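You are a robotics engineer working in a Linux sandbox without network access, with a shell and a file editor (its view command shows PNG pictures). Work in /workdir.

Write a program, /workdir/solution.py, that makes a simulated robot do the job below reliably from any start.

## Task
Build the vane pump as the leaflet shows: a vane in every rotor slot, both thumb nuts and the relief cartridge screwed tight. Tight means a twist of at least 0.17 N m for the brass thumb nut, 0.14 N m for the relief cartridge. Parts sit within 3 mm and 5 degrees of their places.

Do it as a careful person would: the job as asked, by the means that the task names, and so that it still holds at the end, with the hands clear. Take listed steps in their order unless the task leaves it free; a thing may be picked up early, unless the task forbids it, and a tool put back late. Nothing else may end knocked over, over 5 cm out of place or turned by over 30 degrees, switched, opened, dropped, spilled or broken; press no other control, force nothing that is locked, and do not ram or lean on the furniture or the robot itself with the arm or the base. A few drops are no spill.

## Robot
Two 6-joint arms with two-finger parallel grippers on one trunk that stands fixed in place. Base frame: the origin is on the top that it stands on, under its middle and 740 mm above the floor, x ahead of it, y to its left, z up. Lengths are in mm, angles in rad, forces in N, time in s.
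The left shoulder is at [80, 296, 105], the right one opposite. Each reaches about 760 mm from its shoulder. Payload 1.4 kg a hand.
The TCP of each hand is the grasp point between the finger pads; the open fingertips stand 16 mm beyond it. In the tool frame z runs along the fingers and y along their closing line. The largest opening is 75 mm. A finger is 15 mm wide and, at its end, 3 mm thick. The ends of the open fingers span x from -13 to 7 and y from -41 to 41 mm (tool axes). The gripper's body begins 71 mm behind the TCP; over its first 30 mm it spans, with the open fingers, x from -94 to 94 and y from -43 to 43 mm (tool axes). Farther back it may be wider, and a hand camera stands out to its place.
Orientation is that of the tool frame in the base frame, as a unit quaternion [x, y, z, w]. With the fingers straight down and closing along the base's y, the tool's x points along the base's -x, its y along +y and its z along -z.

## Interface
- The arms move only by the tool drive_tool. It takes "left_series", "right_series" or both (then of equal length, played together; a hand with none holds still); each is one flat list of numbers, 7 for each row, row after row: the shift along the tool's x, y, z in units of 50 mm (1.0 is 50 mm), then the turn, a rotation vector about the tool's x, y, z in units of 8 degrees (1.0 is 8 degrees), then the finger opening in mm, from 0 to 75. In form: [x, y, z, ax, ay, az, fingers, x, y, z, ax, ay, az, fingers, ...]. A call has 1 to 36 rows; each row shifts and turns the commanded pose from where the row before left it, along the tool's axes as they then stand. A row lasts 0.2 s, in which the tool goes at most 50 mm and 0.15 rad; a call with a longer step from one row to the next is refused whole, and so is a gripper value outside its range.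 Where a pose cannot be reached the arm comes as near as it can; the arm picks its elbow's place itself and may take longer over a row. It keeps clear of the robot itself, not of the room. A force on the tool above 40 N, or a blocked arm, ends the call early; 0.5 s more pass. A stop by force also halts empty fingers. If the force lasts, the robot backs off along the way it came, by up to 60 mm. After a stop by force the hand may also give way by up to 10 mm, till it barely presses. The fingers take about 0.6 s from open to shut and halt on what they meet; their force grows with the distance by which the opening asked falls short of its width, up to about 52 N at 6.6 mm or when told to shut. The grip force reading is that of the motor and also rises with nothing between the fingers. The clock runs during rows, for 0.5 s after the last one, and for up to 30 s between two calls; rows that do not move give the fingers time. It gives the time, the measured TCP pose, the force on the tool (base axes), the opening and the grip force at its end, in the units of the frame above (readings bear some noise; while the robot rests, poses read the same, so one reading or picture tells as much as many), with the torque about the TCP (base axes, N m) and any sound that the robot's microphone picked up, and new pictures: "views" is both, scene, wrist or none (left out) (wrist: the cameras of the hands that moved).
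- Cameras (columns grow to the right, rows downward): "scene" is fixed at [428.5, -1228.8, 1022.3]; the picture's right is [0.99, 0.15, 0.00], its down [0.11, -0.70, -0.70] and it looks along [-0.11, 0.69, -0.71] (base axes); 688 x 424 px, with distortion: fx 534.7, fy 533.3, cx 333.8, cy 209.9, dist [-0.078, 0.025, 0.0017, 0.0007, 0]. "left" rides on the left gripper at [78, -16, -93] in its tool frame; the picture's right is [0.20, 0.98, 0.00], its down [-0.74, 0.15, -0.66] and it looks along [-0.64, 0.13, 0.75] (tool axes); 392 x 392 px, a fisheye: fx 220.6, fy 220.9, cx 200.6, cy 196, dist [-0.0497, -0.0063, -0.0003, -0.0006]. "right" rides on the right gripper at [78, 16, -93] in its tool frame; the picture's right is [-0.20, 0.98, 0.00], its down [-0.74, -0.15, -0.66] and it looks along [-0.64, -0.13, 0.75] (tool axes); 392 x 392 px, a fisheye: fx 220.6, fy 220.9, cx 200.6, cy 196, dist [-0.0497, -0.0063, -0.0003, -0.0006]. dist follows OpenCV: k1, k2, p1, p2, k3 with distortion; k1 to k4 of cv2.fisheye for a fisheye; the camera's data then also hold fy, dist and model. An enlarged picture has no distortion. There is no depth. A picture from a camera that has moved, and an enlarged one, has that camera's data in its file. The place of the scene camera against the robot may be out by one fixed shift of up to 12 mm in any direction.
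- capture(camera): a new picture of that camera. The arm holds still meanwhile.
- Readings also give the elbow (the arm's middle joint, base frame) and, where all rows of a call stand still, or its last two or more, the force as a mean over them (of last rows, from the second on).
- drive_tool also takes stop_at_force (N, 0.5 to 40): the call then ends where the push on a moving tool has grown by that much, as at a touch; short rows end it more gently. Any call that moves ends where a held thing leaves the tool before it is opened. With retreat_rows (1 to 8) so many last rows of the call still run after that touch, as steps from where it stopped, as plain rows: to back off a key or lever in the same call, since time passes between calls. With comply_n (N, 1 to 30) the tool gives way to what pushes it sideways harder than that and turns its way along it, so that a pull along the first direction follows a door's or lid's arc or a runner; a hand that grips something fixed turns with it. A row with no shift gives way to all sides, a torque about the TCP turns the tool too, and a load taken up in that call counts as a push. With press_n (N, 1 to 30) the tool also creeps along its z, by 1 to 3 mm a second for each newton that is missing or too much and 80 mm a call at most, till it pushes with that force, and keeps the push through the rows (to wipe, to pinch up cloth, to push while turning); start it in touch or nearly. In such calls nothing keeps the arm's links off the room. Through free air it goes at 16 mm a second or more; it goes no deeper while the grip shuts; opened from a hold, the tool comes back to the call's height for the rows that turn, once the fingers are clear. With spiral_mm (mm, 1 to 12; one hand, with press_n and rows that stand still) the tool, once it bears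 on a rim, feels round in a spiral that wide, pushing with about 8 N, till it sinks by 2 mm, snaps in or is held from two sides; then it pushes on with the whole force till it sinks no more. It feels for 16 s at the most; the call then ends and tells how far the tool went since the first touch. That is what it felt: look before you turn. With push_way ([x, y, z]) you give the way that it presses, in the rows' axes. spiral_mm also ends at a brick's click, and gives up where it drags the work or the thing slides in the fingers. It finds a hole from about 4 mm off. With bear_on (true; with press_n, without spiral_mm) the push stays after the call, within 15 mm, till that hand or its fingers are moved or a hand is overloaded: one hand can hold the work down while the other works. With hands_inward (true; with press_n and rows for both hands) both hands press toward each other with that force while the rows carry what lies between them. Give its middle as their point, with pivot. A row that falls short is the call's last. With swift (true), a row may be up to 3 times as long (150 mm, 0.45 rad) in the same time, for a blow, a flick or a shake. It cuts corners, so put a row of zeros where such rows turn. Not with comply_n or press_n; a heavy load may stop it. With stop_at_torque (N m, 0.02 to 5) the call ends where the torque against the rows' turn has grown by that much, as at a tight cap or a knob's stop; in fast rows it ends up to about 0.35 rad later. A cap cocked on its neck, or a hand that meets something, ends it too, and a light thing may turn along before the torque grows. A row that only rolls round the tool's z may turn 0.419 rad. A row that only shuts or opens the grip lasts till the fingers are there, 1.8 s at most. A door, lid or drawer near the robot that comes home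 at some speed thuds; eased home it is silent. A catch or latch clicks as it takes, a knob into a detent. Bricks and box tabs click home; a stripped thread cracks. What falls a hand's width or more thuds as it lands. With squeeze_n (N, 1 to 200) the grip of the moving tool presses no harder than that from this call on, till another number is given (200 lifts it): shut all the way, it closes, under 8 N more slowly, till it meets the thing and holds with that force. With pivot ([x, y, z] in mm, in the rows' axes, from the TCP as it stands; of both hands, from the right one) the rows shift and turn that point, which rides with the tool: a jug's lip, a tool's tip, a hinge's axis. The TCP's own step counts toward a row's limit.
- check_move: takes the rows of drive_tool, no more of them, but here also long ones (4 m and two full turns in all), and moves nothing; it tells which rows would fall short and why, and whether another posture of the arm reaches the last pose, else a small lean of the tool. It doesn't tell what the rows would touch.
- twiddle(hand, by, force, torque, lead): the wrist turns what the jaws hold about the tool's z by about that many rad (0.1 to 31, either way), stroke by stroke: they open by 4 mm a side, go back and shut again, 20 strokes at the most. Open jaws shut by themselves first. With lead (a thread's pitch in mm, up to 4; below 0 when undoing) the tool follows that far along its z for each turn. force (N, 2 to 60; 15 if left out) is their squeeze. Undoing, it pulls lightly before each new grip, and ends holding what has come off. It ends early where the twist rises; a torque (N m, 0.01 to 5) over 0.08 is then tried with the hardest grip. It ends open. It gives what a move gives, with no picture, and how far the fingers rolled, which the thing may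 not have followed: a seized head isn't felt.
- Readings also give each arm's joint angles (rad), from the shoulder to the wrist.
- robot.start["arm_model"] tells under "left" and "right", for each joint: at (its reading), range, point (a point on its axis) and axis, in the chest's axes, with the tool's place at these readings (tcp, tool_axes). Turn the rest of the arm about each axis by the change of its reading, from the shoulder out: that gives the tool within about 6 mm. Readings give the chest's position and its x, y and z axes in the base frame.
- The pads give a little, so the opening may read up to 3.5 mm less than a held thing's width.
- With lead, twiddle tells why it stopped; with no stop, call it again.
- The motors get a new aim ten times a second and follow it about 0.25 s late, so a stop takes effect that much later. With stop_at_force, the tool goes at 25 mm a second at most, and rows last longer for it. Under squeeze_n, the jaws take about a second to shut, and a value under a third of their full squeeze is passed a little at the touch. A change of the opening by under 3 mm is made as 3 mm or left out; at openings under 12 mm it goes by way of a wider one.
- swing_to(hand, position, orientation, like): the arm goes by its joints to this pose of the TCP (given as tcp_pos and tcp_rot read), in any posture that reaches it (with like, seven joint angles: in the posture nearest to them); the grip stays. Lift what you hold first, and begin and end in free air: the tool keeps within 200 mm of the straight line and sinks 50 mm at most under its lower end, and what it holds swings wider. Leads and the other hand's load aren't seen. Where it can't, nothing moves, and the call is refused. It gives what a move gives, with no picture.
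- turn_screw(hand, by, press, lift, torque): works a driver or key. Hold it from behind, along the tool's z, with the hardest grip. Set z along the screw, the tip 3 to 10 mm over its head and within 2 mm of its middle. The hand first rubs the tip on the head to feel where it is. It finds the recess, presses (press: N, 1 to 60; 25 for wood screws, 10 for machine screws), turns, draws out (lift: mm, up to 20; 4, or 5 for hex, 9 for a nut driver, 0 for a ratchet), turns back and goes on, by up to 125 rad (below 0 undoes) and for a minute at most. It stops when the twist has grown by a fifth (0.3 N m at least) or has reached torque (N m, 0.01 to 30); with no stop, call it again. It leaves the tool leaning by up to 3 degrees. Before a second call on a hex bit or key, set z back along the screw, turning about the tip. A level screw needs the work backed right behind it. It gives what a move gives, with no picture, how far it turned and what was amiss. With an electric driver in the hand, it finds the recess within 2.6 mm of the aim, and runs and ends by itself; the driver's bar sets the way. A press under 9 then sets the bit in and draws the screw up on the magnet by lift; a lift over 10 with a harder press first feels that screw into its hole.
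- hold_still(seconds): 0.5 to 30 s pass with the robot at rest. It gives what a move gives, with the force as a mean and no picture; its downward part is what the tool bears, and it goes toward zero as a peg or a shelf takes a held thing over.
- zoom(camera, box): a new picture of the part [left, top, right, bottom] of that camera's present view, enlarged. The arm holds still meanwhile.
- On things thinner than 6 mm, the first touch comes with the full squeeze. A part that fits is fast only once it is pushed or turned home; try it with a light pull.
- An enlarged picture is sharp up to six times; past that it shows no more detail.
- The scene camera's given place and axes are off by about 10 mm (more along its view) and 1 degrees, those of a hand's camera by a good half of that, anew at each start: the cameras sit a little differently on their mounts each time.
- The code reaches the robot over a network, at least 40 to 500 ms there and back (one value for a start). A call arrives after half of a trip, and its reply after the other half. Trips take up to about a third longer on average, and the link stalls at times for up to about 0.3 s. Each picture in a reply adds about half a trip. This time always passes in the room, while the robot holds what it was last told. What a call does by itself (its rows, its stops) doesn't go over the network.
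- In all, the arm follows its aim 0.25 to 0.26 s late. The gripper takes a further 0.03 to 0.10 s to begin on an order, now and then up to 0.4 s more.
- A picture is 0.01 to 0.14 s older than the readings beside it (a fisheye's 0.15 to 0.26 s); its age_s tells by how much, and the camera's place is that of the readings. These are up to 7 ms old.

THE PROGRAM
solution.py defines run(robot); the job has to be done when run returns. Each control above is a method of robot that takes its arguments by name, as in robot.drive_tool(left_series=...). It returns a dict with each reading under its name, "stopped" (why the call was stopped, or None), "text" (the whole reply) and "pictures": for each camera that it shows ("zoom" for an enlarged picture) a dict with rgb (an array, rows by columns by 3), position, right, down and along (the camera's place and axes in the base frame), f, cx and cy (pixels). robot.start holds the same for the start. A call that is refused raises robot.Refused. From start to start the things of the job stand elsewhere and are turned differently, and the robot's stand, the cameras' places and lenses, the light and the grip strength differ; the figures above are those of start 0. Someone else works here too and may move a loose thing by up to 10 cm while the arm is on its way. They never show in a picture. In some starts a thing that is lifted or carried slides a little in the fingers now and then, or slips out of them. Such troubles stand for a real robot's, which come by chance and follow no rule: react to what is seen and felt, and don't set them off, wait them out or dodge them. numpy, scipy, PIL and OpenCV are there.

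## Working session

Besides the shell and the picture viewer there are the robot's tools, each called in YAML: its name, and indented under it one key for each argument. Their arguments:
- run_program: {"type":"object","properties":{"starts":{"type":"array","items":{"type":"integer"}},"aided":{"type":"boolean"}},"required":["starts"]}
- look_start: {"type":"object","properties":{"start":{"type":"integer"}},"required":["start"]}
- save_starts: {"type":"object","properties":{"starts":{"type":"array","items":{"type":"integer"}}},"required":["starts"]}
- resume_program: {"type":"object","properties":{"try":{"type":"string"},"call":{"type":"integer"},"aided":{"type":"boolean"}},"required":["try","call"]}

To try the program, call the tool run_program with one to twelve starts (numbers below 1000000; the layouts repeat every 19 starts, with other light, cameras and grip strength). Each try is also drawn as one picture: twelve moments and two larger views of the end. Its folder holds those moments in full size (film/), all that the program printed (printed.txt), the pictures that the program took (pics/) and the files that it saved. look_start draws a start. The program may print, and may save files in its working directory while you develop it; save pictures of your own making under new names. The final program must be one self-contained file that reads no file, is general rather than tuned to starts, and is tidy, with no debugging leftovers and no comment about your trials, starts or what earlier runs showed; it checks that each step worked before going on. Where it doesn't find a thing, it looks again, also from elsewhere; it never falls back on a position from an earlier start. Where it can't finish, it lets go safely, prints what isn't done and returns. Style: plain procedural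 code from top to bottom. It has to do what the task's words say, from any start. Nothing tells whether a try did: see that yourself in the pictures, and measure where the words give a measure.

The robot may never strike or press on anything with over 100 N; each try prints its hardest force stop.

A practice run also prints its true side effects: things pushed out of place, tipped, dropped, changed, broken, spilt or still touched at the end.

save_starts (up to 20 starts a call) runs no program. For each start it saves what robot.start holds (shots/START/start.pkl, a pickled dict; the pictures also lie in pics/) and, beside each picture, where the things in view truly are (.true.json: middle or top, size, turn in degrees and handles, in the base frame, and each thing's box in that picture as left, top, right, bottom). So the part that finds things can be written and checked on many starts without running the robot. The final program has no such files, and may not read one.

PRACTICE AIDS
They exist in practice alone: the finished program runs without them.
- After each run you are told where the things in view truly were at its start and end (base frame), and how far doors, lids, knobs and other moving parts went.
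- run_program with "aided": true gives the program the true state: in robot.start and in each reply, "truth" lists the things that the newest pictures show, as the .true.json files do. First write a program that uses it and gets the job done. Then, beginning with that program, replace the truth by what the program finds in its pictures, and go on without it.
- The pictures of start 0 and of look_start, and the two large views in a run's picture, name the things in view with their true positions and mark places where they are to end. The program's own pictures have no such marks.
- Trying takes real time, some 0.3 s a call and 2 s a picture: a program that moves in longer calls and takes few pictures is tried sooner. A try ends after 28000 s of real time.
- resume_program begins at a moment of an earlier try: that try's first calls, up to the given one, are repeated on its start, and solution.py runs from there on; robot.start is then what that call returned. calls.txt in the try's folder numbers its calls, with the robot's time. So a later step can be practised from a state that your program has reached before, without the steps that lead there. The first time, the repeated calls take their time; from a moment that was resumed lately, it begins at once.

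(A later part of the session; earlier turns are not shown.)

```bash
cd /workdir; cat src/a_geo.py src/b_shapes.py
```

```text
import os

os.environ.setdefault('OPENBLAS_NUM_THREADS', '1')

from itertools import islice, product
from math import cos, sin
from types import SimpleNamespace as Record

import cv2
import numpy as np
from numpy.linalg import inv, norm
from scipy.optimize import linear_sum_assignment
from scipy.spatial import ConvexHull, cKDTree
from scipy.spatial.transform import Rotation

cv2.setNumThreads(1)
PI = np.pi
DEG = PI / 180
UP = np.array([0., 0., 1.])


# ---------------------------------------------------------------- poses

def pose(p=(0, 0, 0), turn=(0, 0, 0)):
    """A 4 x 4 pose from a place and a rotation vector."""
    T = np.eye(4)
    T[:3, :3] = cv2.Rodrigues(np.array(turn, float))[0]
    T[:3, 3] = p
    return T


def shift(x=0., y=0., z=0.):
    return np.array([[1, 0, 0, x], [0, 1, 0, y], [0, 0, 1, z], [0, 0, 0, 1.]])


def rot_x(a):
    return np.array([[1, 0, 0, 0], [0, cos(a), -sin(a), 0], [0, sin(a), cos(a), 0], [0, 0, 0, 1.]])


def rot_y(a):
    return np.array([[cos(a), 0, sin(a), 0], [0, 1, 0, 0], [-sin(a), 0, cos(a), 0], [0, 0, 0, 1.]])


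def rot_z(a):
    return np.array([[cos(a), -sin(a), 0, 0], [sin(a), cos(a), 0, 0], [0, 0, 1, 0], [0, 0, 0, 1.]])


def twist(T):
    """The six numbers (place, rotation vector) that pose() makes T from."""
    R = T[:3, :3]
    w = np.array([R[2, 1] - R[1, 2], R[0, 2] - R[2, 0], R[1, 0] - R[0, 1]]) / 2
    s, c = norm(w), (np.trace(R) - 1) / 2
    if c < 0 and s < 1e-3:
        return np.r_[T[:3, 3], cv2.Rodrigues(R)[0].ravel()]
    return np.r_[T[:3, 3], w * (np.arctan2(s, c) / s if s > 1e-12 else 1)]


def moved(T, points):
    return np.asarray(points, float) @ T[:3, :3].T + T[:3, 3]


def yaw_of(T):
    return np.arctan2(T[1, 0] - T[0, 1], T[0, 0] + T[1, 1])


def tilt_of(T):
    return np.arccos(np.clip(T[2, 2], -1, 1))


def wrap(a, period=2 * PI):
    return (a + period / 2) % period - period / 2


def unit(v):
    return v / (norm(v, axis=-1, keepdims=True) + 1e-12)


def blend(A, B, s):
    """The pose at the share s of the straight way from A to B."""
    d = twist(inv(A) @ B) * s
    return A @ pose(d[:3], d[3:])


# ---------------------------------------------------------------- shapes
# A shape is a list of convex solids and a table of short pieces of its edges. A row of the table
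# holds the piece's middle, the way to its end, the normals of the two faces that meet there, a flag
# for a crease (other edges show only where they are the outline), and how deep in a hole it lies.

def edge_rows(a, b, n1, n2, crease, step, sunk=0.):
    n = max(1, int(round(norm(b - a) / step)))
    points = a + (b - a) * ((np.arange(n) + 0.5) / n)[:, None]
    return np.c_[points, np.tile(np.r_[(b - a) / (2 * n), n1, n2, crease, sunk], (n, 1))]


def solid(*levels, step=2.):
    """The convex solid round some (outline, height) levels."""
    points = np.vstack([np.c_[outline, np.full(len(outline), z)] for outline, z in levels])
    hull = ConvexHull(points)
    planes, rows = hull.equations, []
    for i, k in product(range(len(planes)), range(3)):
        j = hull.neighbors[i, k]
        flat = planes[i, :3] @ planes[j, :3]
        if j > i and flat < 0.9999:
            a, b = points[np.delete(hull.simplices[i], k)]
            rows.append(edge_rows(a, b, planes[i, :3], planes[j, :3], flat < 0.8, step))
    planes = planes[np.unique(planes.round(3) + 0., axis=0, return_index=True)[1]]
    return Record(solids=[(planes, points[hull.vertices])], edges=np.vstack(rows))


def mark(outline, z, normal=UP, step=2.):
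    """A closed line on a face: a hole's rim or a print."""
    points = np.c_[outline, np.full(len(outline), z)]
    rows = [edge_rows(a, b, normal, normal, 1, step) for a, b in zip(points, np.roll(points, 1, 0))]
    return Record(solids=[], edges=np.vstack(rows))


def hole(rim, foot, z, depth, step=2.):
    """A hole in the level z whose bevel runs from the outline rim down to the outline foot."""
    points, rows = np.c_[foot, np.full(len(foot), z - depth)], []
    for a, b in zip(points, np.roll(points, -1, 0)):
        normal = unit(unit(np.cross(UP, b - a)) + 0.8 * UP)
        rows.append(edge_rows(a, b, normal, normal, 1, step, depth))
    return joined(mark(rim, z, step=step), Record(solids=[], edges=np.vstack(rows)))


def unmarked(shape):
    """The shape as something that only hides what lies behind it."""
    return Record(solids=shape.solids, edges=shape.edges[:0])


def placed(T, shape):
    R, e = T[:3, :3], shape.edges
    edges = np.c_[moved(T, e[:, :3]), e[:, 3:6] @ R.T, e[:, 6:9] @ R.T, e[:, 9:12] @ R.T, e[:, 12:]]
    back = inv(T)
    return Record(solids=[(planes @ back, moved(T, corners)) for planes, corners in shape.solids], edges=edges)


def joined(*shapes):
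    return Record(solids=[s for shape in shapes for s in shape.solids],
                  edges=np.vstack([np.zeros((0, 14))] + [shape.edges for shape in shapes]))


def corners_of(shape):
    return np.vstack([corners for _, corners in shape.solids])


def circle(r, n=24, x=0., y=0., phase=0.):
    a = phase + np.arange(n) * 2 * PI / n
    return np.c_[x + r * np.cos(a), y + r * np.sin(a)]


def rectangle(length, width, x=0., y=0.):
    return np.array([[1, 1], [-1, 1], [-1, -1], [1, -1]]) * [length / 2, width / 2] + [x, y]


def bevelled(outline, z0, z1, bevel, step=2.):
    """A prism with bevelled top and bottom edges; outline(inset) gives its outline."""
    return solid((outline(bevel), z0), (outline(0), z0 + bevel), (outline(0), z1 - bevel), (outline(bevel), z1),
                 step=step)


def capped(outline, z0, z1, bevel, step=2.):
    """A prism with a bevelled top edge."""
    return solid((outline(0), z0), (outline(0), z1 - bevel), (outline(bevel), z1), step=step)


def prism(outline, z0, z1, step=2.):
    return solid((outline, z0), (outline, z1), step=step)


def knurled(tips, valleys, teeth, z0, z1, bevel, step=2.):
    """A toothed wheel with bevelled ends; its solid is the core inside the teeth."""
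    star = circle(1, 2 * teeth)
    radii = np.tile([tips, valleys], teeth)[:, None]
    rings = np.array([np.c_[star * (radii - inset), np.full(len(star), z)]
                      for inset, z in ((bevel, z0), (0, z0 + bevel), (0, z1 - bevel), (bevel, z1))])
    ahead = np.roll(rings, -1, 1)
    sides = unit(np.cross(ahead[:-1] - rings[:-1], rings[1:] - rings[:-1]))
    faces = [np.tile(-UP, (len(star), 1)), *sides, np.tile(UP, (len(star), 1))]
    rows = [edge_rows(rings[k, i], ahead[k, i], faces[k][i], faces[k + 1][i], 1, step)
            for k, i in product(range(4), range(len(star)))]
    rows += [edge_rows(rings[1, i], rings[2, i], sides[1, i - 1], sides[1, i], 1, step) for i in range(0, len(star), 2)]
    core = bevelled(lambda i: circle(valleys - 0.03 - i, teeth, phase=PI / teeth), z0, z1, bevel)
    return Record(solids=core.solids, edges=np.vstack(rows))


def band(radius, z):
    """A line round a shaft."""
    points = np.c_[circle(radius + 0.05), np.full(24, z)]
    rows = [edge_rows(a, b, *[unit((a + b) * [1, 1, 0])] * 2, 1, 9) for a, b in zip(points, np.roll(points, 1, 0))]
    return Record(solids=[], edges=np.vstack(rows))


def hidden(eye, points, solids, slack=0.3):
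    """Which points are hidden from the eye by one of the solids."""
    span = norm(eye - points, axis=1)
    way = (eye - points) / span[:, None]
    out = np.zeros(len(points), bool)
    for planes, corners in solids:
        middle = corners.mean(0)
        radius = norm(corners - middle, axis=1).max()
        along = ((middle - points) * way).sum(1)
        near = np.flatnonzero(~out & (along > -radius)
                              & (((middle - points) ** 2).sum(1) - along ** 2 < radius ** 2))
        if len(near):
            rate = way[near] @ planes[:, :3].T
            t = -(points[near] @ planes[:, :3].T + planes[:, 3] + 0.02) / np.where(abs(rate) < 1e-9, 1e-9, rate)
            enter = np.where(rate < -1e-9, t, 0).max(1).clip(0)
            leave = np.minimum(np.where(rate >= -1e-9, t, np.inf).min(1), span[near])
            out[near] = leave - enter > slack
    return out


# ---------------------------------------------------------------- the things of the job
# The pump's frame lies on the table under the shaft, with x toward the relief port. A loose part's
# frame is in the middle of its underside as it is fitted, with x along its long side.

STUD_X, PORT_X = 40., 92.1
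BODY_TOP, PORT_TOP, SHAFT_TOP, STUD_TOP = 44., 33.5, 74.2, 95.6
PLATE_TOP = BODY_TOP + 8
RING_TOP = PLATE_TOP + 24
COVER_TOP = RING_TOP + 12
POCKETS = list(product((-60, -20, 20, 60), (-20, 20)))


def lozenge(grow):
    """The outline that body, plate, ring and cover share, grown by so much."""
    a = np.array([13.5, 41, 66]) * DEG
    r = np.array([10.6, 10.7, 10.9]) + grow
    quarter = np.r_[np.c_[STUD_X + r * np.cos(a), r * np.sin(a)], circle(30 + grow, 32, phase=PI / 32)[5:8]]
    return np.vstack([quarter * signs for signs in product((1, -1), repeat=2)])


def stud_holes(z):
    return joined(*[hole(circle(4.47, 16, x), circle(3.48, 16, x), z, 1) for x in (-STUD_X, STUD_X)])


def pump_shape():
    base = 8.05
    bits = [bevelled(lambda i: rectangle(200.2 - 2 * i, 100.2 - 2 * i, 25), 0, 8, 1.7, 3),
            capped(lambda i: lozenge(4.2 - i), base, BODY_TOP, 1.5),
            capped(lambda i: circle(6.85 - i), BODY_TOP + 0.05, 51.5, 0.6),
            capped(lambda i: rectangle(9.05 - 2 * i, 9.05 - 2 * i), BODY_TOP, SHAFT_TOP, 1.24),
            capped(lambda i: rectangle(36.2 - 2 * i, 28 - 2 * i, 58), base, 29.8, 3),
            prism(rectangle(34, 36, PORT_X), base, PORT_TOP),
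            hole(circle(7.68, 24, PORT_X), circle(6.55, 24, PORT_X), PORT_TOP, 1.15),
            mark(rectangle(70.1, 14.05, 62.15, -38.1), base)]
    for side in (-1, 1):
        bits.append(capped(lambda i: circle(3 - i, 16, side * STUD_X), BODY_TOP + 0.05, STUD_TOP, 1))
        bits += [prism(circle(4.5, 6, 25 + end * 88.3, side * 39.2), base, 10.1) for end in (-1, 1)]
        plug = joined(prism(circle(12.1, 6, phase=PI / 6), 28, 42.25), capped(lambda i: circle(8.95 - i), 42.3, 49.15, 0.9))
        bits.append(placed(pose((0, 0, 24.85), (-side * PI / 2, 0, 0)), plug))
    return joined(*bits)


def plate_shape():
    bits = [bevelled(lambda i: lozenge(-i), 0, 8, 0.45), stud_holes(8),
            hole(circle(8.8, 16, phase=PI / 16), circle(7.8, 16, phase=PI / 16), 8, 1)]
    for k in range(4):
        a = (45 + 90 * k + np.linspace(-24, 24, 5)) * DEG
        arc = np.c_[np.cos(a), np.sin(a)]
        bits.append(mark(np.r_[15.47 * arc, 19.5 * arc[::-1]], 8))
    return joined(*bits)


def ring_shape():
    bore = circle(1, 36)
    return joined(capped(lambda i: lozenge(-i), 0, 24, 0.5), stud_holes(24),
                  hole(bore * [26.5, 23.1], bore * [25.5, 22.1], 24, 1))


def cover_shape():
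    sleeves = [mark(circle(r / np.cos(PI / 12), 12, x, phase=PI / 12), 12.05)
               for r in (5, 6) for x in (-STUD_X, STUD_X)]
    return joined(prism(lozenge(0), 0, 12), *sleeves)


def rotor_shape():
    def land(inset):
        half, r = 2.29 + inset, 21 - inset
        a = np.linspace(-1, 1, 4) * (PI / 8 - np.arcsin(half / r))
        return np.r_[[[half / sin(PI / 8), 0]], r * np.c_[np.cos(a), np.sin(a)]]

    hub = capped(lambda i: circle((9 - i) / cos(PI / 8), 8, phase=PI / 8), 0, 24, 0.82, 1.5)
    shape = joined(hub, *[placed(rot_z((k + 0.5) * PI / 4), capped(land, 0, 24, 0.82, 1.5)) for k in range(8)])
    shape.edges = shape.edges[shape.edges[:, 2] > 0.5]
    return shape


def vane_shape():
    return bevelled(lambda i: np.r_[rectangle(11 - 2 * i, 3), rectangle(10, 4 - 2 * i)], 0, 24, 0.5, 1.5)


def holder_shape():
    pockets = [hole(rectangle(6.4, 13.6, x, y), rectangle(4.8, 12, x, y), 12, 0.8, 1.5) for x, y in POCKETS]
    return joined(prism(rectangle(160, 70), 0, 12, 4), *pockets)


def nut_shape():
    return joined(knurled(12.5, 11.84, 24, 2.94, 13, 0.34), unmarked(prism(circle(6), 0, 2.9)),
                  hole(circle(3.79, 16), circle(3.35, 16), 13.05, 0.44))


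def cartridge_shape():
    return joined(bevelled(lambda i: circle(6 - i), 0, 19, 1.23), band(5.95, 5.52), band(5.95, 6.53),
                  unmarked(prism(circle(10), 16, 24)), knurled(13, 12.27, 20, 23.94, 41.94, 0.5))


def leaflet_shape():
    """The frame is in the middle of the sheet's lower edge, with x to the reader's right."""
    prints = [mark(rectangle(137, 68, 100.5, 46), 0.05, step=10), mark(rectangle(400, 88, 0, 227), 0.05, step=14)]
    sheet = joined(prism(rectangle(420, 302, 0, 151), -2, 0, 10), *prints)
    return joined(placed(rot_x(60.8 * DEG), sheet), prism(rectangle(420, 200, 0, 101), 0, 2, 10))


# Cuts through a finger: z, x of the front, y of the pad, y of the outer face, x of the back.
FINGER = np.array([(16, 5.3, 0, 2.2, -5.7), (14.44, 5.1, 0, 3.12, -7.5), (1.85, 5.05, 0.05, 5.37, -18.8),
                   (-11.47, 5.3, 0.84, 7.6, -30.9), (-40, 5.5, 2.25, 19.36, -53.8), (-64, 5.5, 3, 25, -75)])


def fingers_shape(opening):
    """Both fingers in the tool frame; only their outlines count as edges."""
    bits = []
    for side, k in product((-1, 1), range(len(FINGER) - 1)):
        bit = solid(*[((np.array([[front, pad], [front, outer], [back, pad + 1], [back, pad]]) + [0, opening / 2])
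                       * [1, side], z) for z, front, pad, outer, back in FINGER[k:k + 2]], step=1.5)
        e = bit.edges
        e[:, 12] = 0
        bit.edges = e[((abs(e[:, 5]) > 1e-3) | (e[:, 2] > 15)) & (e[:, 2] > -40)]
        bits.append(bit)
    return joined(*bits)


def kind_of(name, shape, period=2 * PI, **more):
    """A kind of thing. It looks the same after a turn by period; blocks are the corners of its bulk."""
    return Record(**{**dict(name=name, shape=shape, period=period, blocks=[corners_of(shape)], drop=0., rest=0.,
                            spins=[np.eye(4)], upright=None, turned=np.eye(4),
                            radius=norm(corners_of(shape)[:, :2], axis=1).max()), **more})


def lying(kind, turned, **more):
    """The same kind of thing on its side; turned takes it there."""
    shape = placed(turned, kind.shape)
    return kind_of(kind.name, shape, upright=kind, turned=turned, weight=kind.weight, drop=kind.drop,
                   rest=-corners_of(shape)[:, 2].min(), **more)


PUMP = kind_of('pump body', pump_shape())
PUMP.blocks = [corners for _, corners in PUMP.shape.solids if corners[:, 2].max() > 11 or np.ptp(corners[:, 0]) > 50]
LEAFLET = kind_of('leaflet', leaflet_shape())
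HOLDER = kind_of('vane holder', holder_shape(), PI)
# A part weighs weight (N). It is gripped with the fingertips at the height tip of its frame, closing
# along its y turned by one of turns, where it is width wide. spins are turns that shift its teeth.
FLANKS = np.array([0, 11.25, -11.25, 22.5, -22.5, 180, 191.25, 168.75, 202.5, 157.5]) * DEG
PLATE = kind_of('port plate', plate_shape(), PI, weight=2.4, tip=2., turns=FLANKS, width=60)
ROTOR = kind_of('rotor', rotor_shape(), PI / 4, weight=1.8, tip=8., turns=(np.arange(8) + 0.5) * PI / 4, width=42)
RING = kind_of('cam ring', ring_shape(), PI, weight=3.7, tip=7., turns=FLANKS, width=60)
VANE = kind_of('vane', vane_shape(), PI, weight=0., tip=15., turns=(0, PI), width=4, drop=11.)
COVER = kind_of('cover', cover_shape(), PI, weight=0.6, tip=3., turns=FLANKS, width=60)
NUT = kind_of('thumb nut', nut_shape(), PI / 12, weight=0.4, tip=3.5, turns=np.arange(12) * PI / 6, width=25,
              spins=[rot_z(a * DEG) for a in (0, 5, -5)])
CARTRIDGE = kind_of('relief cartridge', cartridge_shape(), PI / 10, weight=0.8, tip=28., turns=np.arange(10) * PI / 5,
                    width=26, spins=[rot_z(a * DEG) for a in (0, 6, -6)])
LYING_CARTRIDGE = lying(CARTRIDGE, rot_y(PI / 2) @ shift(0, 0, -33), tip=-7., turns=(0, PI), width=26,
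                        spins=[rot_x(a * DEG) for a in (0, 6, -6)])
```

```bash
cd /workdir; cat src/c_vision.py src/d_arm.py
```

```text
# ---------------------------------------------------------------- fitting shapes to pictures
# A view is an enlarged picture (which has no distortion) with the pose of its camera.

def make_view(picture, camera):
    rgb = np.asarray(picture['rgb'])[..., :3]
    return Record(rgb=rgb, T=camera, f=picture['f'], centre=np.array([picture['cx'], picture['cy']]), edges=None)


def slopes(rgb):
    """How steeply the colour changes at each pixel, and in which direction."""
    smooth = cv2.GaussianBlur(np.asarray(rgb, np.float32), (0, 0), 0.7)
    gx, gy = (cv2.Scharr(smooth, cv2.CV_32F, dx, 1 - dx, scale=1 / 32) for dx in (1, 0))
    xx, xy, yy = (gx * gx).sum(2), (gx * gy).sum(2), (gy * gy).sum(2)
    return np.sqrt(np.hypot(xx - yy, 2 * xy)), 0.5 * np.arctan2(2 * xy, xx - yy)


def project(view, points):
    d = (points - view.T[:3, 3]) @ view.T[:3, :3]
    return view.centre + view.f * d[..., :2] / np.maximum(d[..., 2:], 1e-3)


def in_picture(view, uv, margin=2):
    return ((uv > margin) & (uv < np.array(view.rgb.shape[1::-1]) - 1 - margin)).all(-1)


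def sample(image, uv):
    """The image's values at a list or a grid of places."""
    uv = np.asarray(uv, np.float32)
    if uv.ndim == 2:
        grid = np.resize(uv, (len(uv) // 1000 + 1, 1000, 2))
        return sample(image, grid).reshape(-1, *image.shape[2:])[:len(uv)]
    return cv2.remap(image, uv[..., 0], uv[..., 1], cv2.INTER_LINEAR, borderMode=cv2.BORDER_REPLICATE)


def seen_edges(eye, shape, T, screens=()):
    """The rows of the shape's edge table that show to the eye when the shape is at T."""
    back = inv(T)
    e = shape.edges
    to_eye = unit(moved(back, eye) - e[:, :3])
    a, b = (to_eye * e[:, 6:9]).sum(1), (to_eye * e[:, 9:12]).sum(1)
    e = e[(a * b < 0) | ((e[:, 12] > 0) & (a > 0.08) & (b > 0.08))]
    e = e[~hidden(moved(back, eye), e[:, :3] + 3 * e[:, 13:] * unit(moved(back, eye) - e[:, :3]), shape.solids)]
    return e[~hidden(eye, moved(T, e[:, :3]), [s for screen in screens for s in screen.solids])]


def picture_edges(view):
    """The edge points of the picture, with their normals and how clear each is (0 to 1)."""
    if view.edges is None:
        size, angle = slopes(view.rgb)
        grain = max(2., 3 * np.percentile(size[::3, ::3], 35))
        j, i = np.nonzero((size > grain) & (size > 0.3 * cv2.dilate(size, np.ones((5, 5)))))
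        uv, normals = np.c_[i, j].astype(float), np.c_[np.cos(angle[j, i]), np.sin(angle[j, i])]
        left, right = (sample(size, (uv + s * normals)) for s in (-1, 1))
        mid = size[j, i]
        peak = (mid > left) & (mid >= right) & in_picture(view, uv)
        uv += normals * (0.5 * (left - right) / np.minimum(left + right - 2 * mid, -1e-6))[:, None]
        clear = (mid[peak] - 0.8 * grain) / (mid[peak] + 0.8 * grain)
        view.edges = Record(uv=uv[peak], normals=normals[peak], clear=clear, tree=cKDTree(uv[peak]))
    return view.edges


def pair_edges(view, rows, T, reach):
    """Pairs the edge rows of a shape at T with the picture's edge points within reach pixels."""
    points = moved(T, rows[:, :3])
    uv = project(view, points)
    along = project(view, points + rows[:, 3:6] @ T[:3, :3].T) - uv
    half = norm(along, axis=1)
    across = unit(along[:, ::-1] * [1, -1])
    edges = picture_edges(view)
    lists = edges.tree.query_ball_point(uv, np.hypot(half, reach))
    i = np.repeat(np.arange(len(uv)), [len(near) for near in lists])
    j = np.concatenate([[], *lists]).astype(int)
    d = edges.uv[j] - uv[i]
    agree = (edges.normals[j] * across[i]).sum(1) ** 2
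    keep = (abs((d * along[i]).sum(1)) <= half[i] ** 2) & (agree > 0.8)
    i, j, d, agree = i[keep], j[keep], d[keep], agree[keep]
    to_camera = inv(view.T) @ T
    c = moved(to_camera, rows[:, :3])
    pull = np.c_[across, -(across * c[:, :2]).sum(1) / c[:, 2]] * view.f / c[:, 2:] @ to_camera[:3, :3]
    return Record(J=np.c_[pull, np.cross(rows[:, :3], pull)], length=2 * half, row=i, point=j,
                  offset=(d * across[i]).sum(1), clear=edges.clear[j] * np.minimum(1, 8 * (agree - 0.8)))


def pair_weights(pairs, moves, width):
    """How much each pair counts once the rows have moved across themselves by so many pixels."""
    near = np.exp(-0.5 * ((pairs.offset - moves[pairs.row]) / width) ** 2)
    weights = pairs.clear * near / (np.bincount(pairs.point, near)[pairs.point] + 0.15)
    claimed = np.bincount(pairs.row, weights, len(moves))
    return weights / np.maximum(claimed / (pairs.length + 0.5), 1)[pairs.row]


def fit(sights, T, spread, widths=(5, 3, 2, 1.3, 0.9, 0.7), anchor=None):
    """Moves a thing from T till its edges lie on those of the pictures.

    A sight is a view, the thing's shape in it, and the shapes that may hide it there.
    spread is how far (mm and rad, in the shape's axes) it may plausibly be from the anchor, or
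    from T. The result holds the pose and its covariance, the length in pixels of the edges that
    should show, and the share of them that was found.
    """
    anchor = T if anchor is None else anchor
    prior = np.diag(1 / np.asarray(spread, float) ** 2)
    result = Record(T=T, score=0., length=0., cov=inv(prior))
    for width in widths:
        paired = []
        for view, shape, screens in sights:
            rows = seen_edges(view.T[:3, 3], shape, T, screens)
            rows = rows[in_picture(view, project(view, moved(T, rows[:, :3])))]
            if len(rows):
                paired.append(pair_edges(view, rows, T, 3 * width + 1))
        if not paired:
            return result
        length = sum(pairs.length.sum() for pairs in paired)
        noise = width ** 2 * max(5., length / 150)
        away, step = twist(inv(anchor) @ T), np.zeros(6)
        for _ in range(6):
            info, push = prior, -prior @ away
            for pairs in paired:
                weights = pair_weights(pairs, pairs.J @ step, width) / noise
                info = info + (pairs.J.T * np.bincount(pairs.row, weights, len(pairs.J))) @ pairs.J
                push = push + pairs.J.T @ np.bincount(pairs.row, weights * pairs.offset, len(pairs.J))
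            step = np.linalg.solve(info, push)
        T = T @ pose(step[:3], step[3:])
        found = sum(pair_weights(pairs, pairs.J @ step, 0.6).sum() for pairs in paired)
        result = Record(T=T, score=found / length, length=length, cov=inv(info))
    return result


def top_view(view, centre, half, z, grain):
    """The picture as seen from above on the level z, and which of its pixels are real."""
    ticks = np.arange(-int(half / grain), int(half / grain) + 1) * grain
    x, y = np.meshgrid(centre[0] + ticks, centre[1] + ticks)
    uv = project(view, np.dstack([x, y, np.full_like(x, z)]))
    shrink = grain * view.f / norm(view.T[:3, 3] - [*centre[:2], z])
    rgb = cv2.GaussianBlur(view.rgb, (0, 0), 0.35 * shrink) if shrink > 1.5 else view.rgb
    return sample(rgb, uv.clip(-9, 2000)), in_picture(view, uv)


def direction_maps(rgb, real):
    """For each of 12 directions, how clearly an edge of that direction runs near each pixel."""
    size, angle = slopes(rgb)
    ridge = size > 0.75 * cv2.dilate(size, np.ones((3, 3)))
    clear = np.maximum(size - 1.5, 0) * ridge * real
    clear = clear / (clear + 6)
    maps = []
    for k in range(12):
        m = (clear * np.cos(angle - k * PI / 12) ** 12).astype(np.float32)
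        m = cv2.GaussianBlur(cv2.dilate(m, np.ones((2, 2)), anchor=(k % 2, k % 2)), (0, 0), 0.9)
        maps.append(m - 0.5 * cv2.blur(m, (15, 15)))
    return maps


def search(view, shape, T, radius, turns, grain, screens=(), keep=3):
    """The best poses for the shape within radius of T, level with it and turned by one of turns."""
    eye = view.T[:3, 3]
    corners = moved(T, corners_of(shape))
    z = corners[:, 2].mean()
    layouts = []
    for turn in turns:
        U = pose(T[:3, 3], (0, 0, turn)) @ shift(*-T[:3, 3]) @ T
        rows = seen_edges(eye, shape, U, screens)
        rows = rows[::len(rows) // 250 + 1]
        ends = [moved(U, rows[:, :3] + s * rows[:, 3:6]) - eye for s in (0, 0.1)]
        a, b = (eye[:2] + e[:, :2] * (z - eye[2]) / np.minimum(e[:, 2:], -1) for e in ends)
        directions = np.round(np.arctan2((a - b)[:, 0], (b - a)[:, 1]) / (PI / 12)).astype(int) % 12
        layouts.append((U, np.round((a - T[:2, 3]) / grain).astype(int).clip(-300, 300), directions))
    r = int(radius / grain) + 1
    n = r + max(abs(cells).max(initial=0) for _, cells, _ in layouts) + 1
    maps = direction_maps(*top_view(view, T[:2, 3], (n + 0.5) * grain, z, grain))
    scores = np.zeros((len(layouts), 2 * r + 1, 2 * r + 1), np.float32)
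    for score, (_, cells, directions) in zip(scores, layouts):
        for (i, j), k in zip(cells + n - r, directions):
            score += maps[k][j:j + 2 * r + 1, i:i + 2 * r + 1]
        score /= max(len(cells), 1)
    best = []
    for _ in range(keep):
        k, j, i = np.unravel_index(scores.argmax(), scores.shape)
        best.append((scores[k, j, i], shift((i - r) * grain, (j - r) * grain) @ layouts[k][0]))
        scores[max(k - 2, 0):k + 3, max(j - 4, 0):j + 5, max(i - 4, 0):i + 5] = -1
    return best


# ---------------------------------------------------------------- the arms
# Joints, from the shoulder out: swing, shoulder, elbow, wrist pitch, wrist yaw, roll.

LOWEST = np.array([-2.5, -1.5, 0.32, -1.5, -1.5, -2.02])
HIGHEST = np.array([2.5, 2.0, 3.0, 1.505, 1.5, 2.02])
AXES = (2, 1, 1, 1, 0, 2)
UPPER_ARM, FOREARM, WRIST, HAND = 264., (245., 60.), 74., np.array([44., 0., 166.3])
FRICTION = np.array([5.5, 15.5, 12.5, 8.5, 9.5, 10.5]) / 1000  # how far a joint trails its command
BACKLASH = np.array([2.7, 1., 0.1, 1.1, 2., 2.2]) / 1000
STIFFNESS = np.array([80., 80., 80., 10., 10., 10.]) * 1000  # N mm / rad
DOWN = rot_y(PI)

world = Record()


class Trouble(Exception):
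    """A step did not work."""


def link_poses(arm, q):
    """The frames of the six joints, and last that of the tool."""
    frames = [shift(*arm.base) @ rot_z(q[0])]
    frames.append(frames[-1] @ shift(20) @ rot_y(q[1]))
    frames.append(frames[-1] @ shift(0, 0, UPPER_ARM) @ rot_y(q[2] - PI / 2))
    frames.append(frames[-1] @ shift(FOREARM[0], 0, FOREARM[1]) @ rot_y(q[3] - PI / 2))
    frames.append(frames[-1] @ shift(0, 0, -WRIST) @ rot_x(q[4]))
    frames.append(frames[-1] @ rot_z(q[5]))
    return frames + [frames[-1] @ DOWN @ shift(*HAND)]


def tool_pose(arm, q):
    return link_poses(arm, q)[-1]


def joints_for(arm, T):
    """The joint angles that put the tool at T; not numbers where the arm is too short."""
    w = T[:3, 3] - T[:3, :3] @ HAND - arm.base
    swing = np.arctan2(w[1], w[0])
    M = rot_z(-swing) @ T @ DOWN
    pitch = np.arctan2(M[0, 2], M[2, 2])
    out, up = np.hypot(w[0], w[1]) - 20 + WRIST * sin(pitch), w[2] + WRIST * cos(pitch)
    fore = np.hypot(*FOREARM)
    bend = (out ** 2 + up ** 2 - UPPER_ARM ** 2 - fore ** 2) / (2 * UPPER_ARM * fore)
    if abs(bend) > 1:
        return np.full(6, np.nan)
    bend = np.arccos(bend)
    shoulder = np.arctan2(out, up) - np.arctan2(fore * sin(bend), UPPER_ARM + fore * cos(bend))
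    elbow = bend + np.arctan2(FOREARM[1], FOREARM[0])
    return np.array([swing, shoulder, elbow, pitch + PI - shoulder - elbow,
                     -np.arcsin(np.clip(M[1, 2], -1, 1)), np.arctan2(M[1, 0], M[1, 1])])


def joint_torques(frames, point, force, first=0):
    """What a force at a point of the arm, beyond joint number first, does to the joints up to it."""
    levers = np.array([point - F[:3, 3] for F in frames[:6]])
    axes = np.array([F[:3, k] for F, k in zip(frames, AXES)])
    return (np.cross(levers, force) * axes).sum(1) * (np.arange(6) <= first)


def joint_errors(arm, q, belief=None):
    """How far the true joint angles lie from those read: six offsets, and sag under the arm's weight."""
    errors = (world.belief if belief is None else belief)[arm.slots]
    frames = link_poses(arm, q)
    weights = [(1, (frames[1] + frames[2])[:3, 3] / 2, 12), (2, (frames[2] + frames[3])[:3, 3] / 2, 10),
               (4, frames[4][:3, 3], 9), (5, moved(frames[6], (-30, 0, -100)), 9)]
    load = sum(joint_torques(frames, point, -weight * UP, joint) for joint, point, weight in weights) / 1000
    return errors[:6] + load * [0, errors[6], errors[7], errors[8], errors[8], 0]


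def true_joints(arm, belief=None):
    return arm.read - arm.play + joint_errors(arm, arm.read, belief)


def hand_pose(arm, belief=None):
    return tool_pose(arm, true_joints(arm, belief))


def slack(arm, q):
    """How far the true angles q are from the nearest stop of a joint; below zero beyond it."""
    if np.isnan(q[0]):
        return -1.
    errors = world.belief[arm.slots]
    q = q - errors[:6] - np.array([0, 8, 0, 0, 0, 0]) * errors[6] - np.array([0, 0, 5.6, 0, 0, 0]) * errors[7]
    return min((q - LOWEST).min(), (HIGHEST - q).min())


def camera_pose(picture):
    axes = np.c_[picture['right'], picture['down'], picture['along']]
    return pose(picture['position'], Rotation.from_matrix(axes).as_rotvec())


def read_joints(arm, reply):
    """The joint angles of a reply, refined by the place of the tool that comes with them."""
    j = reply[arm.name + '_joint angles']
    T = tool_pose(arm, [-arm.side * j[0], j[1], j[3], j[4], arm.side * (j[5] - PI / 2), arm.side * j[6]])
    T[:3, 3] += 0.7 * (reply[arm.name + '_tcp_pos'] - T[:3, 3])
    return joints_for(arm, T)


def take_reading(reply):
    world.reply = reply
    for arm in world.arms:
        q = read_joints(arm, reply)
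        arm.play = np.clip(arm.play + q - arm.read, -BACKLASH, BACKLASH)
        arm.read, arm.width = q, reply[arm.name + '_width']
    return reply


def new_arm(name, side, start):
    arm = Record(name=name, side=side, base=np.round(start['chest position']) + [60, 300 * side, 0], grip=75.,
                 held=None, doubt=25., play=np.zeros(6), bias=np.zeros(6), friction=FRICTION.copy(), heading=np.zeros(6),
                 lens=start['pictures'][name], slots=slice(3, 12) if side > 0 else slice(12, 21))
    arm.read = arm.aim = read_joints(arm, start)
    arm.mount = inv(tool_pose(arm, arm.read)) @ camera_pose(arm.lens)
    return arm


def send(arm, aims, grip=None, **options):
    """Commands these joint angles one after another, in as many rows as it takes."""
    arm.grip = arm.grip if grip is None else float(np.clip(grip, 0, 75))
    rows, T = [], tool_pose(arm, arm.aim)
    for aim in aims:
        aim = np.clip(aim, LOWEST - 0.025, HIGHEST + 0.025)
        d = twist(inv(T) @ tool_pose(arm, aim))
        n = int(max(norm(d[:3]) / 42, norm(d[3:]) / 0.13)) + 1
        for k in range(1, n + 1):
            U = tool_pose(arm, arm.aim + (aim - arm.aim) * k / n)
            d = twist(inv(T) @ U)
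            rows.append([*d[:3] / 50, *d[3:] / (8 * DEG), arm.grip])
            T = U
        arm.aim = aim
    for k in range(0, len(rows), 36):
        series = {arm.name + '_series': [round(float(x), 7) for row in rows[k:k + 36] for x in row]}
        reply = take_reading(world.robot.drive_tool(**series, **options))
        if reply['stopped']:
            anchor(arm)
            raise Trouble('the %s arm was stopped: %s' % (arm.name, reply['stopped']))
    return reply


def anchor(arm):
    """Sets the command to where the arm is, for the robot changes it at a stop and in its own motions."""
    arm.aim = arm.read.clip(LOWEST, HIGHEST)
    T = tool_pose(arm, arm.aim)
    try:
        world.robot.swing_to(hand=arm.name, position=T[:3, 3].tolist(), like=world.reply[arm.name + '_joint angles'],
                             orientation=Rotation.from_matrix(T[:3, :3]).as_quat().tolist())
    except world.robot.Refused:
        pass
    take_reading(world.robot.hold_still(seconds=0.5))
```

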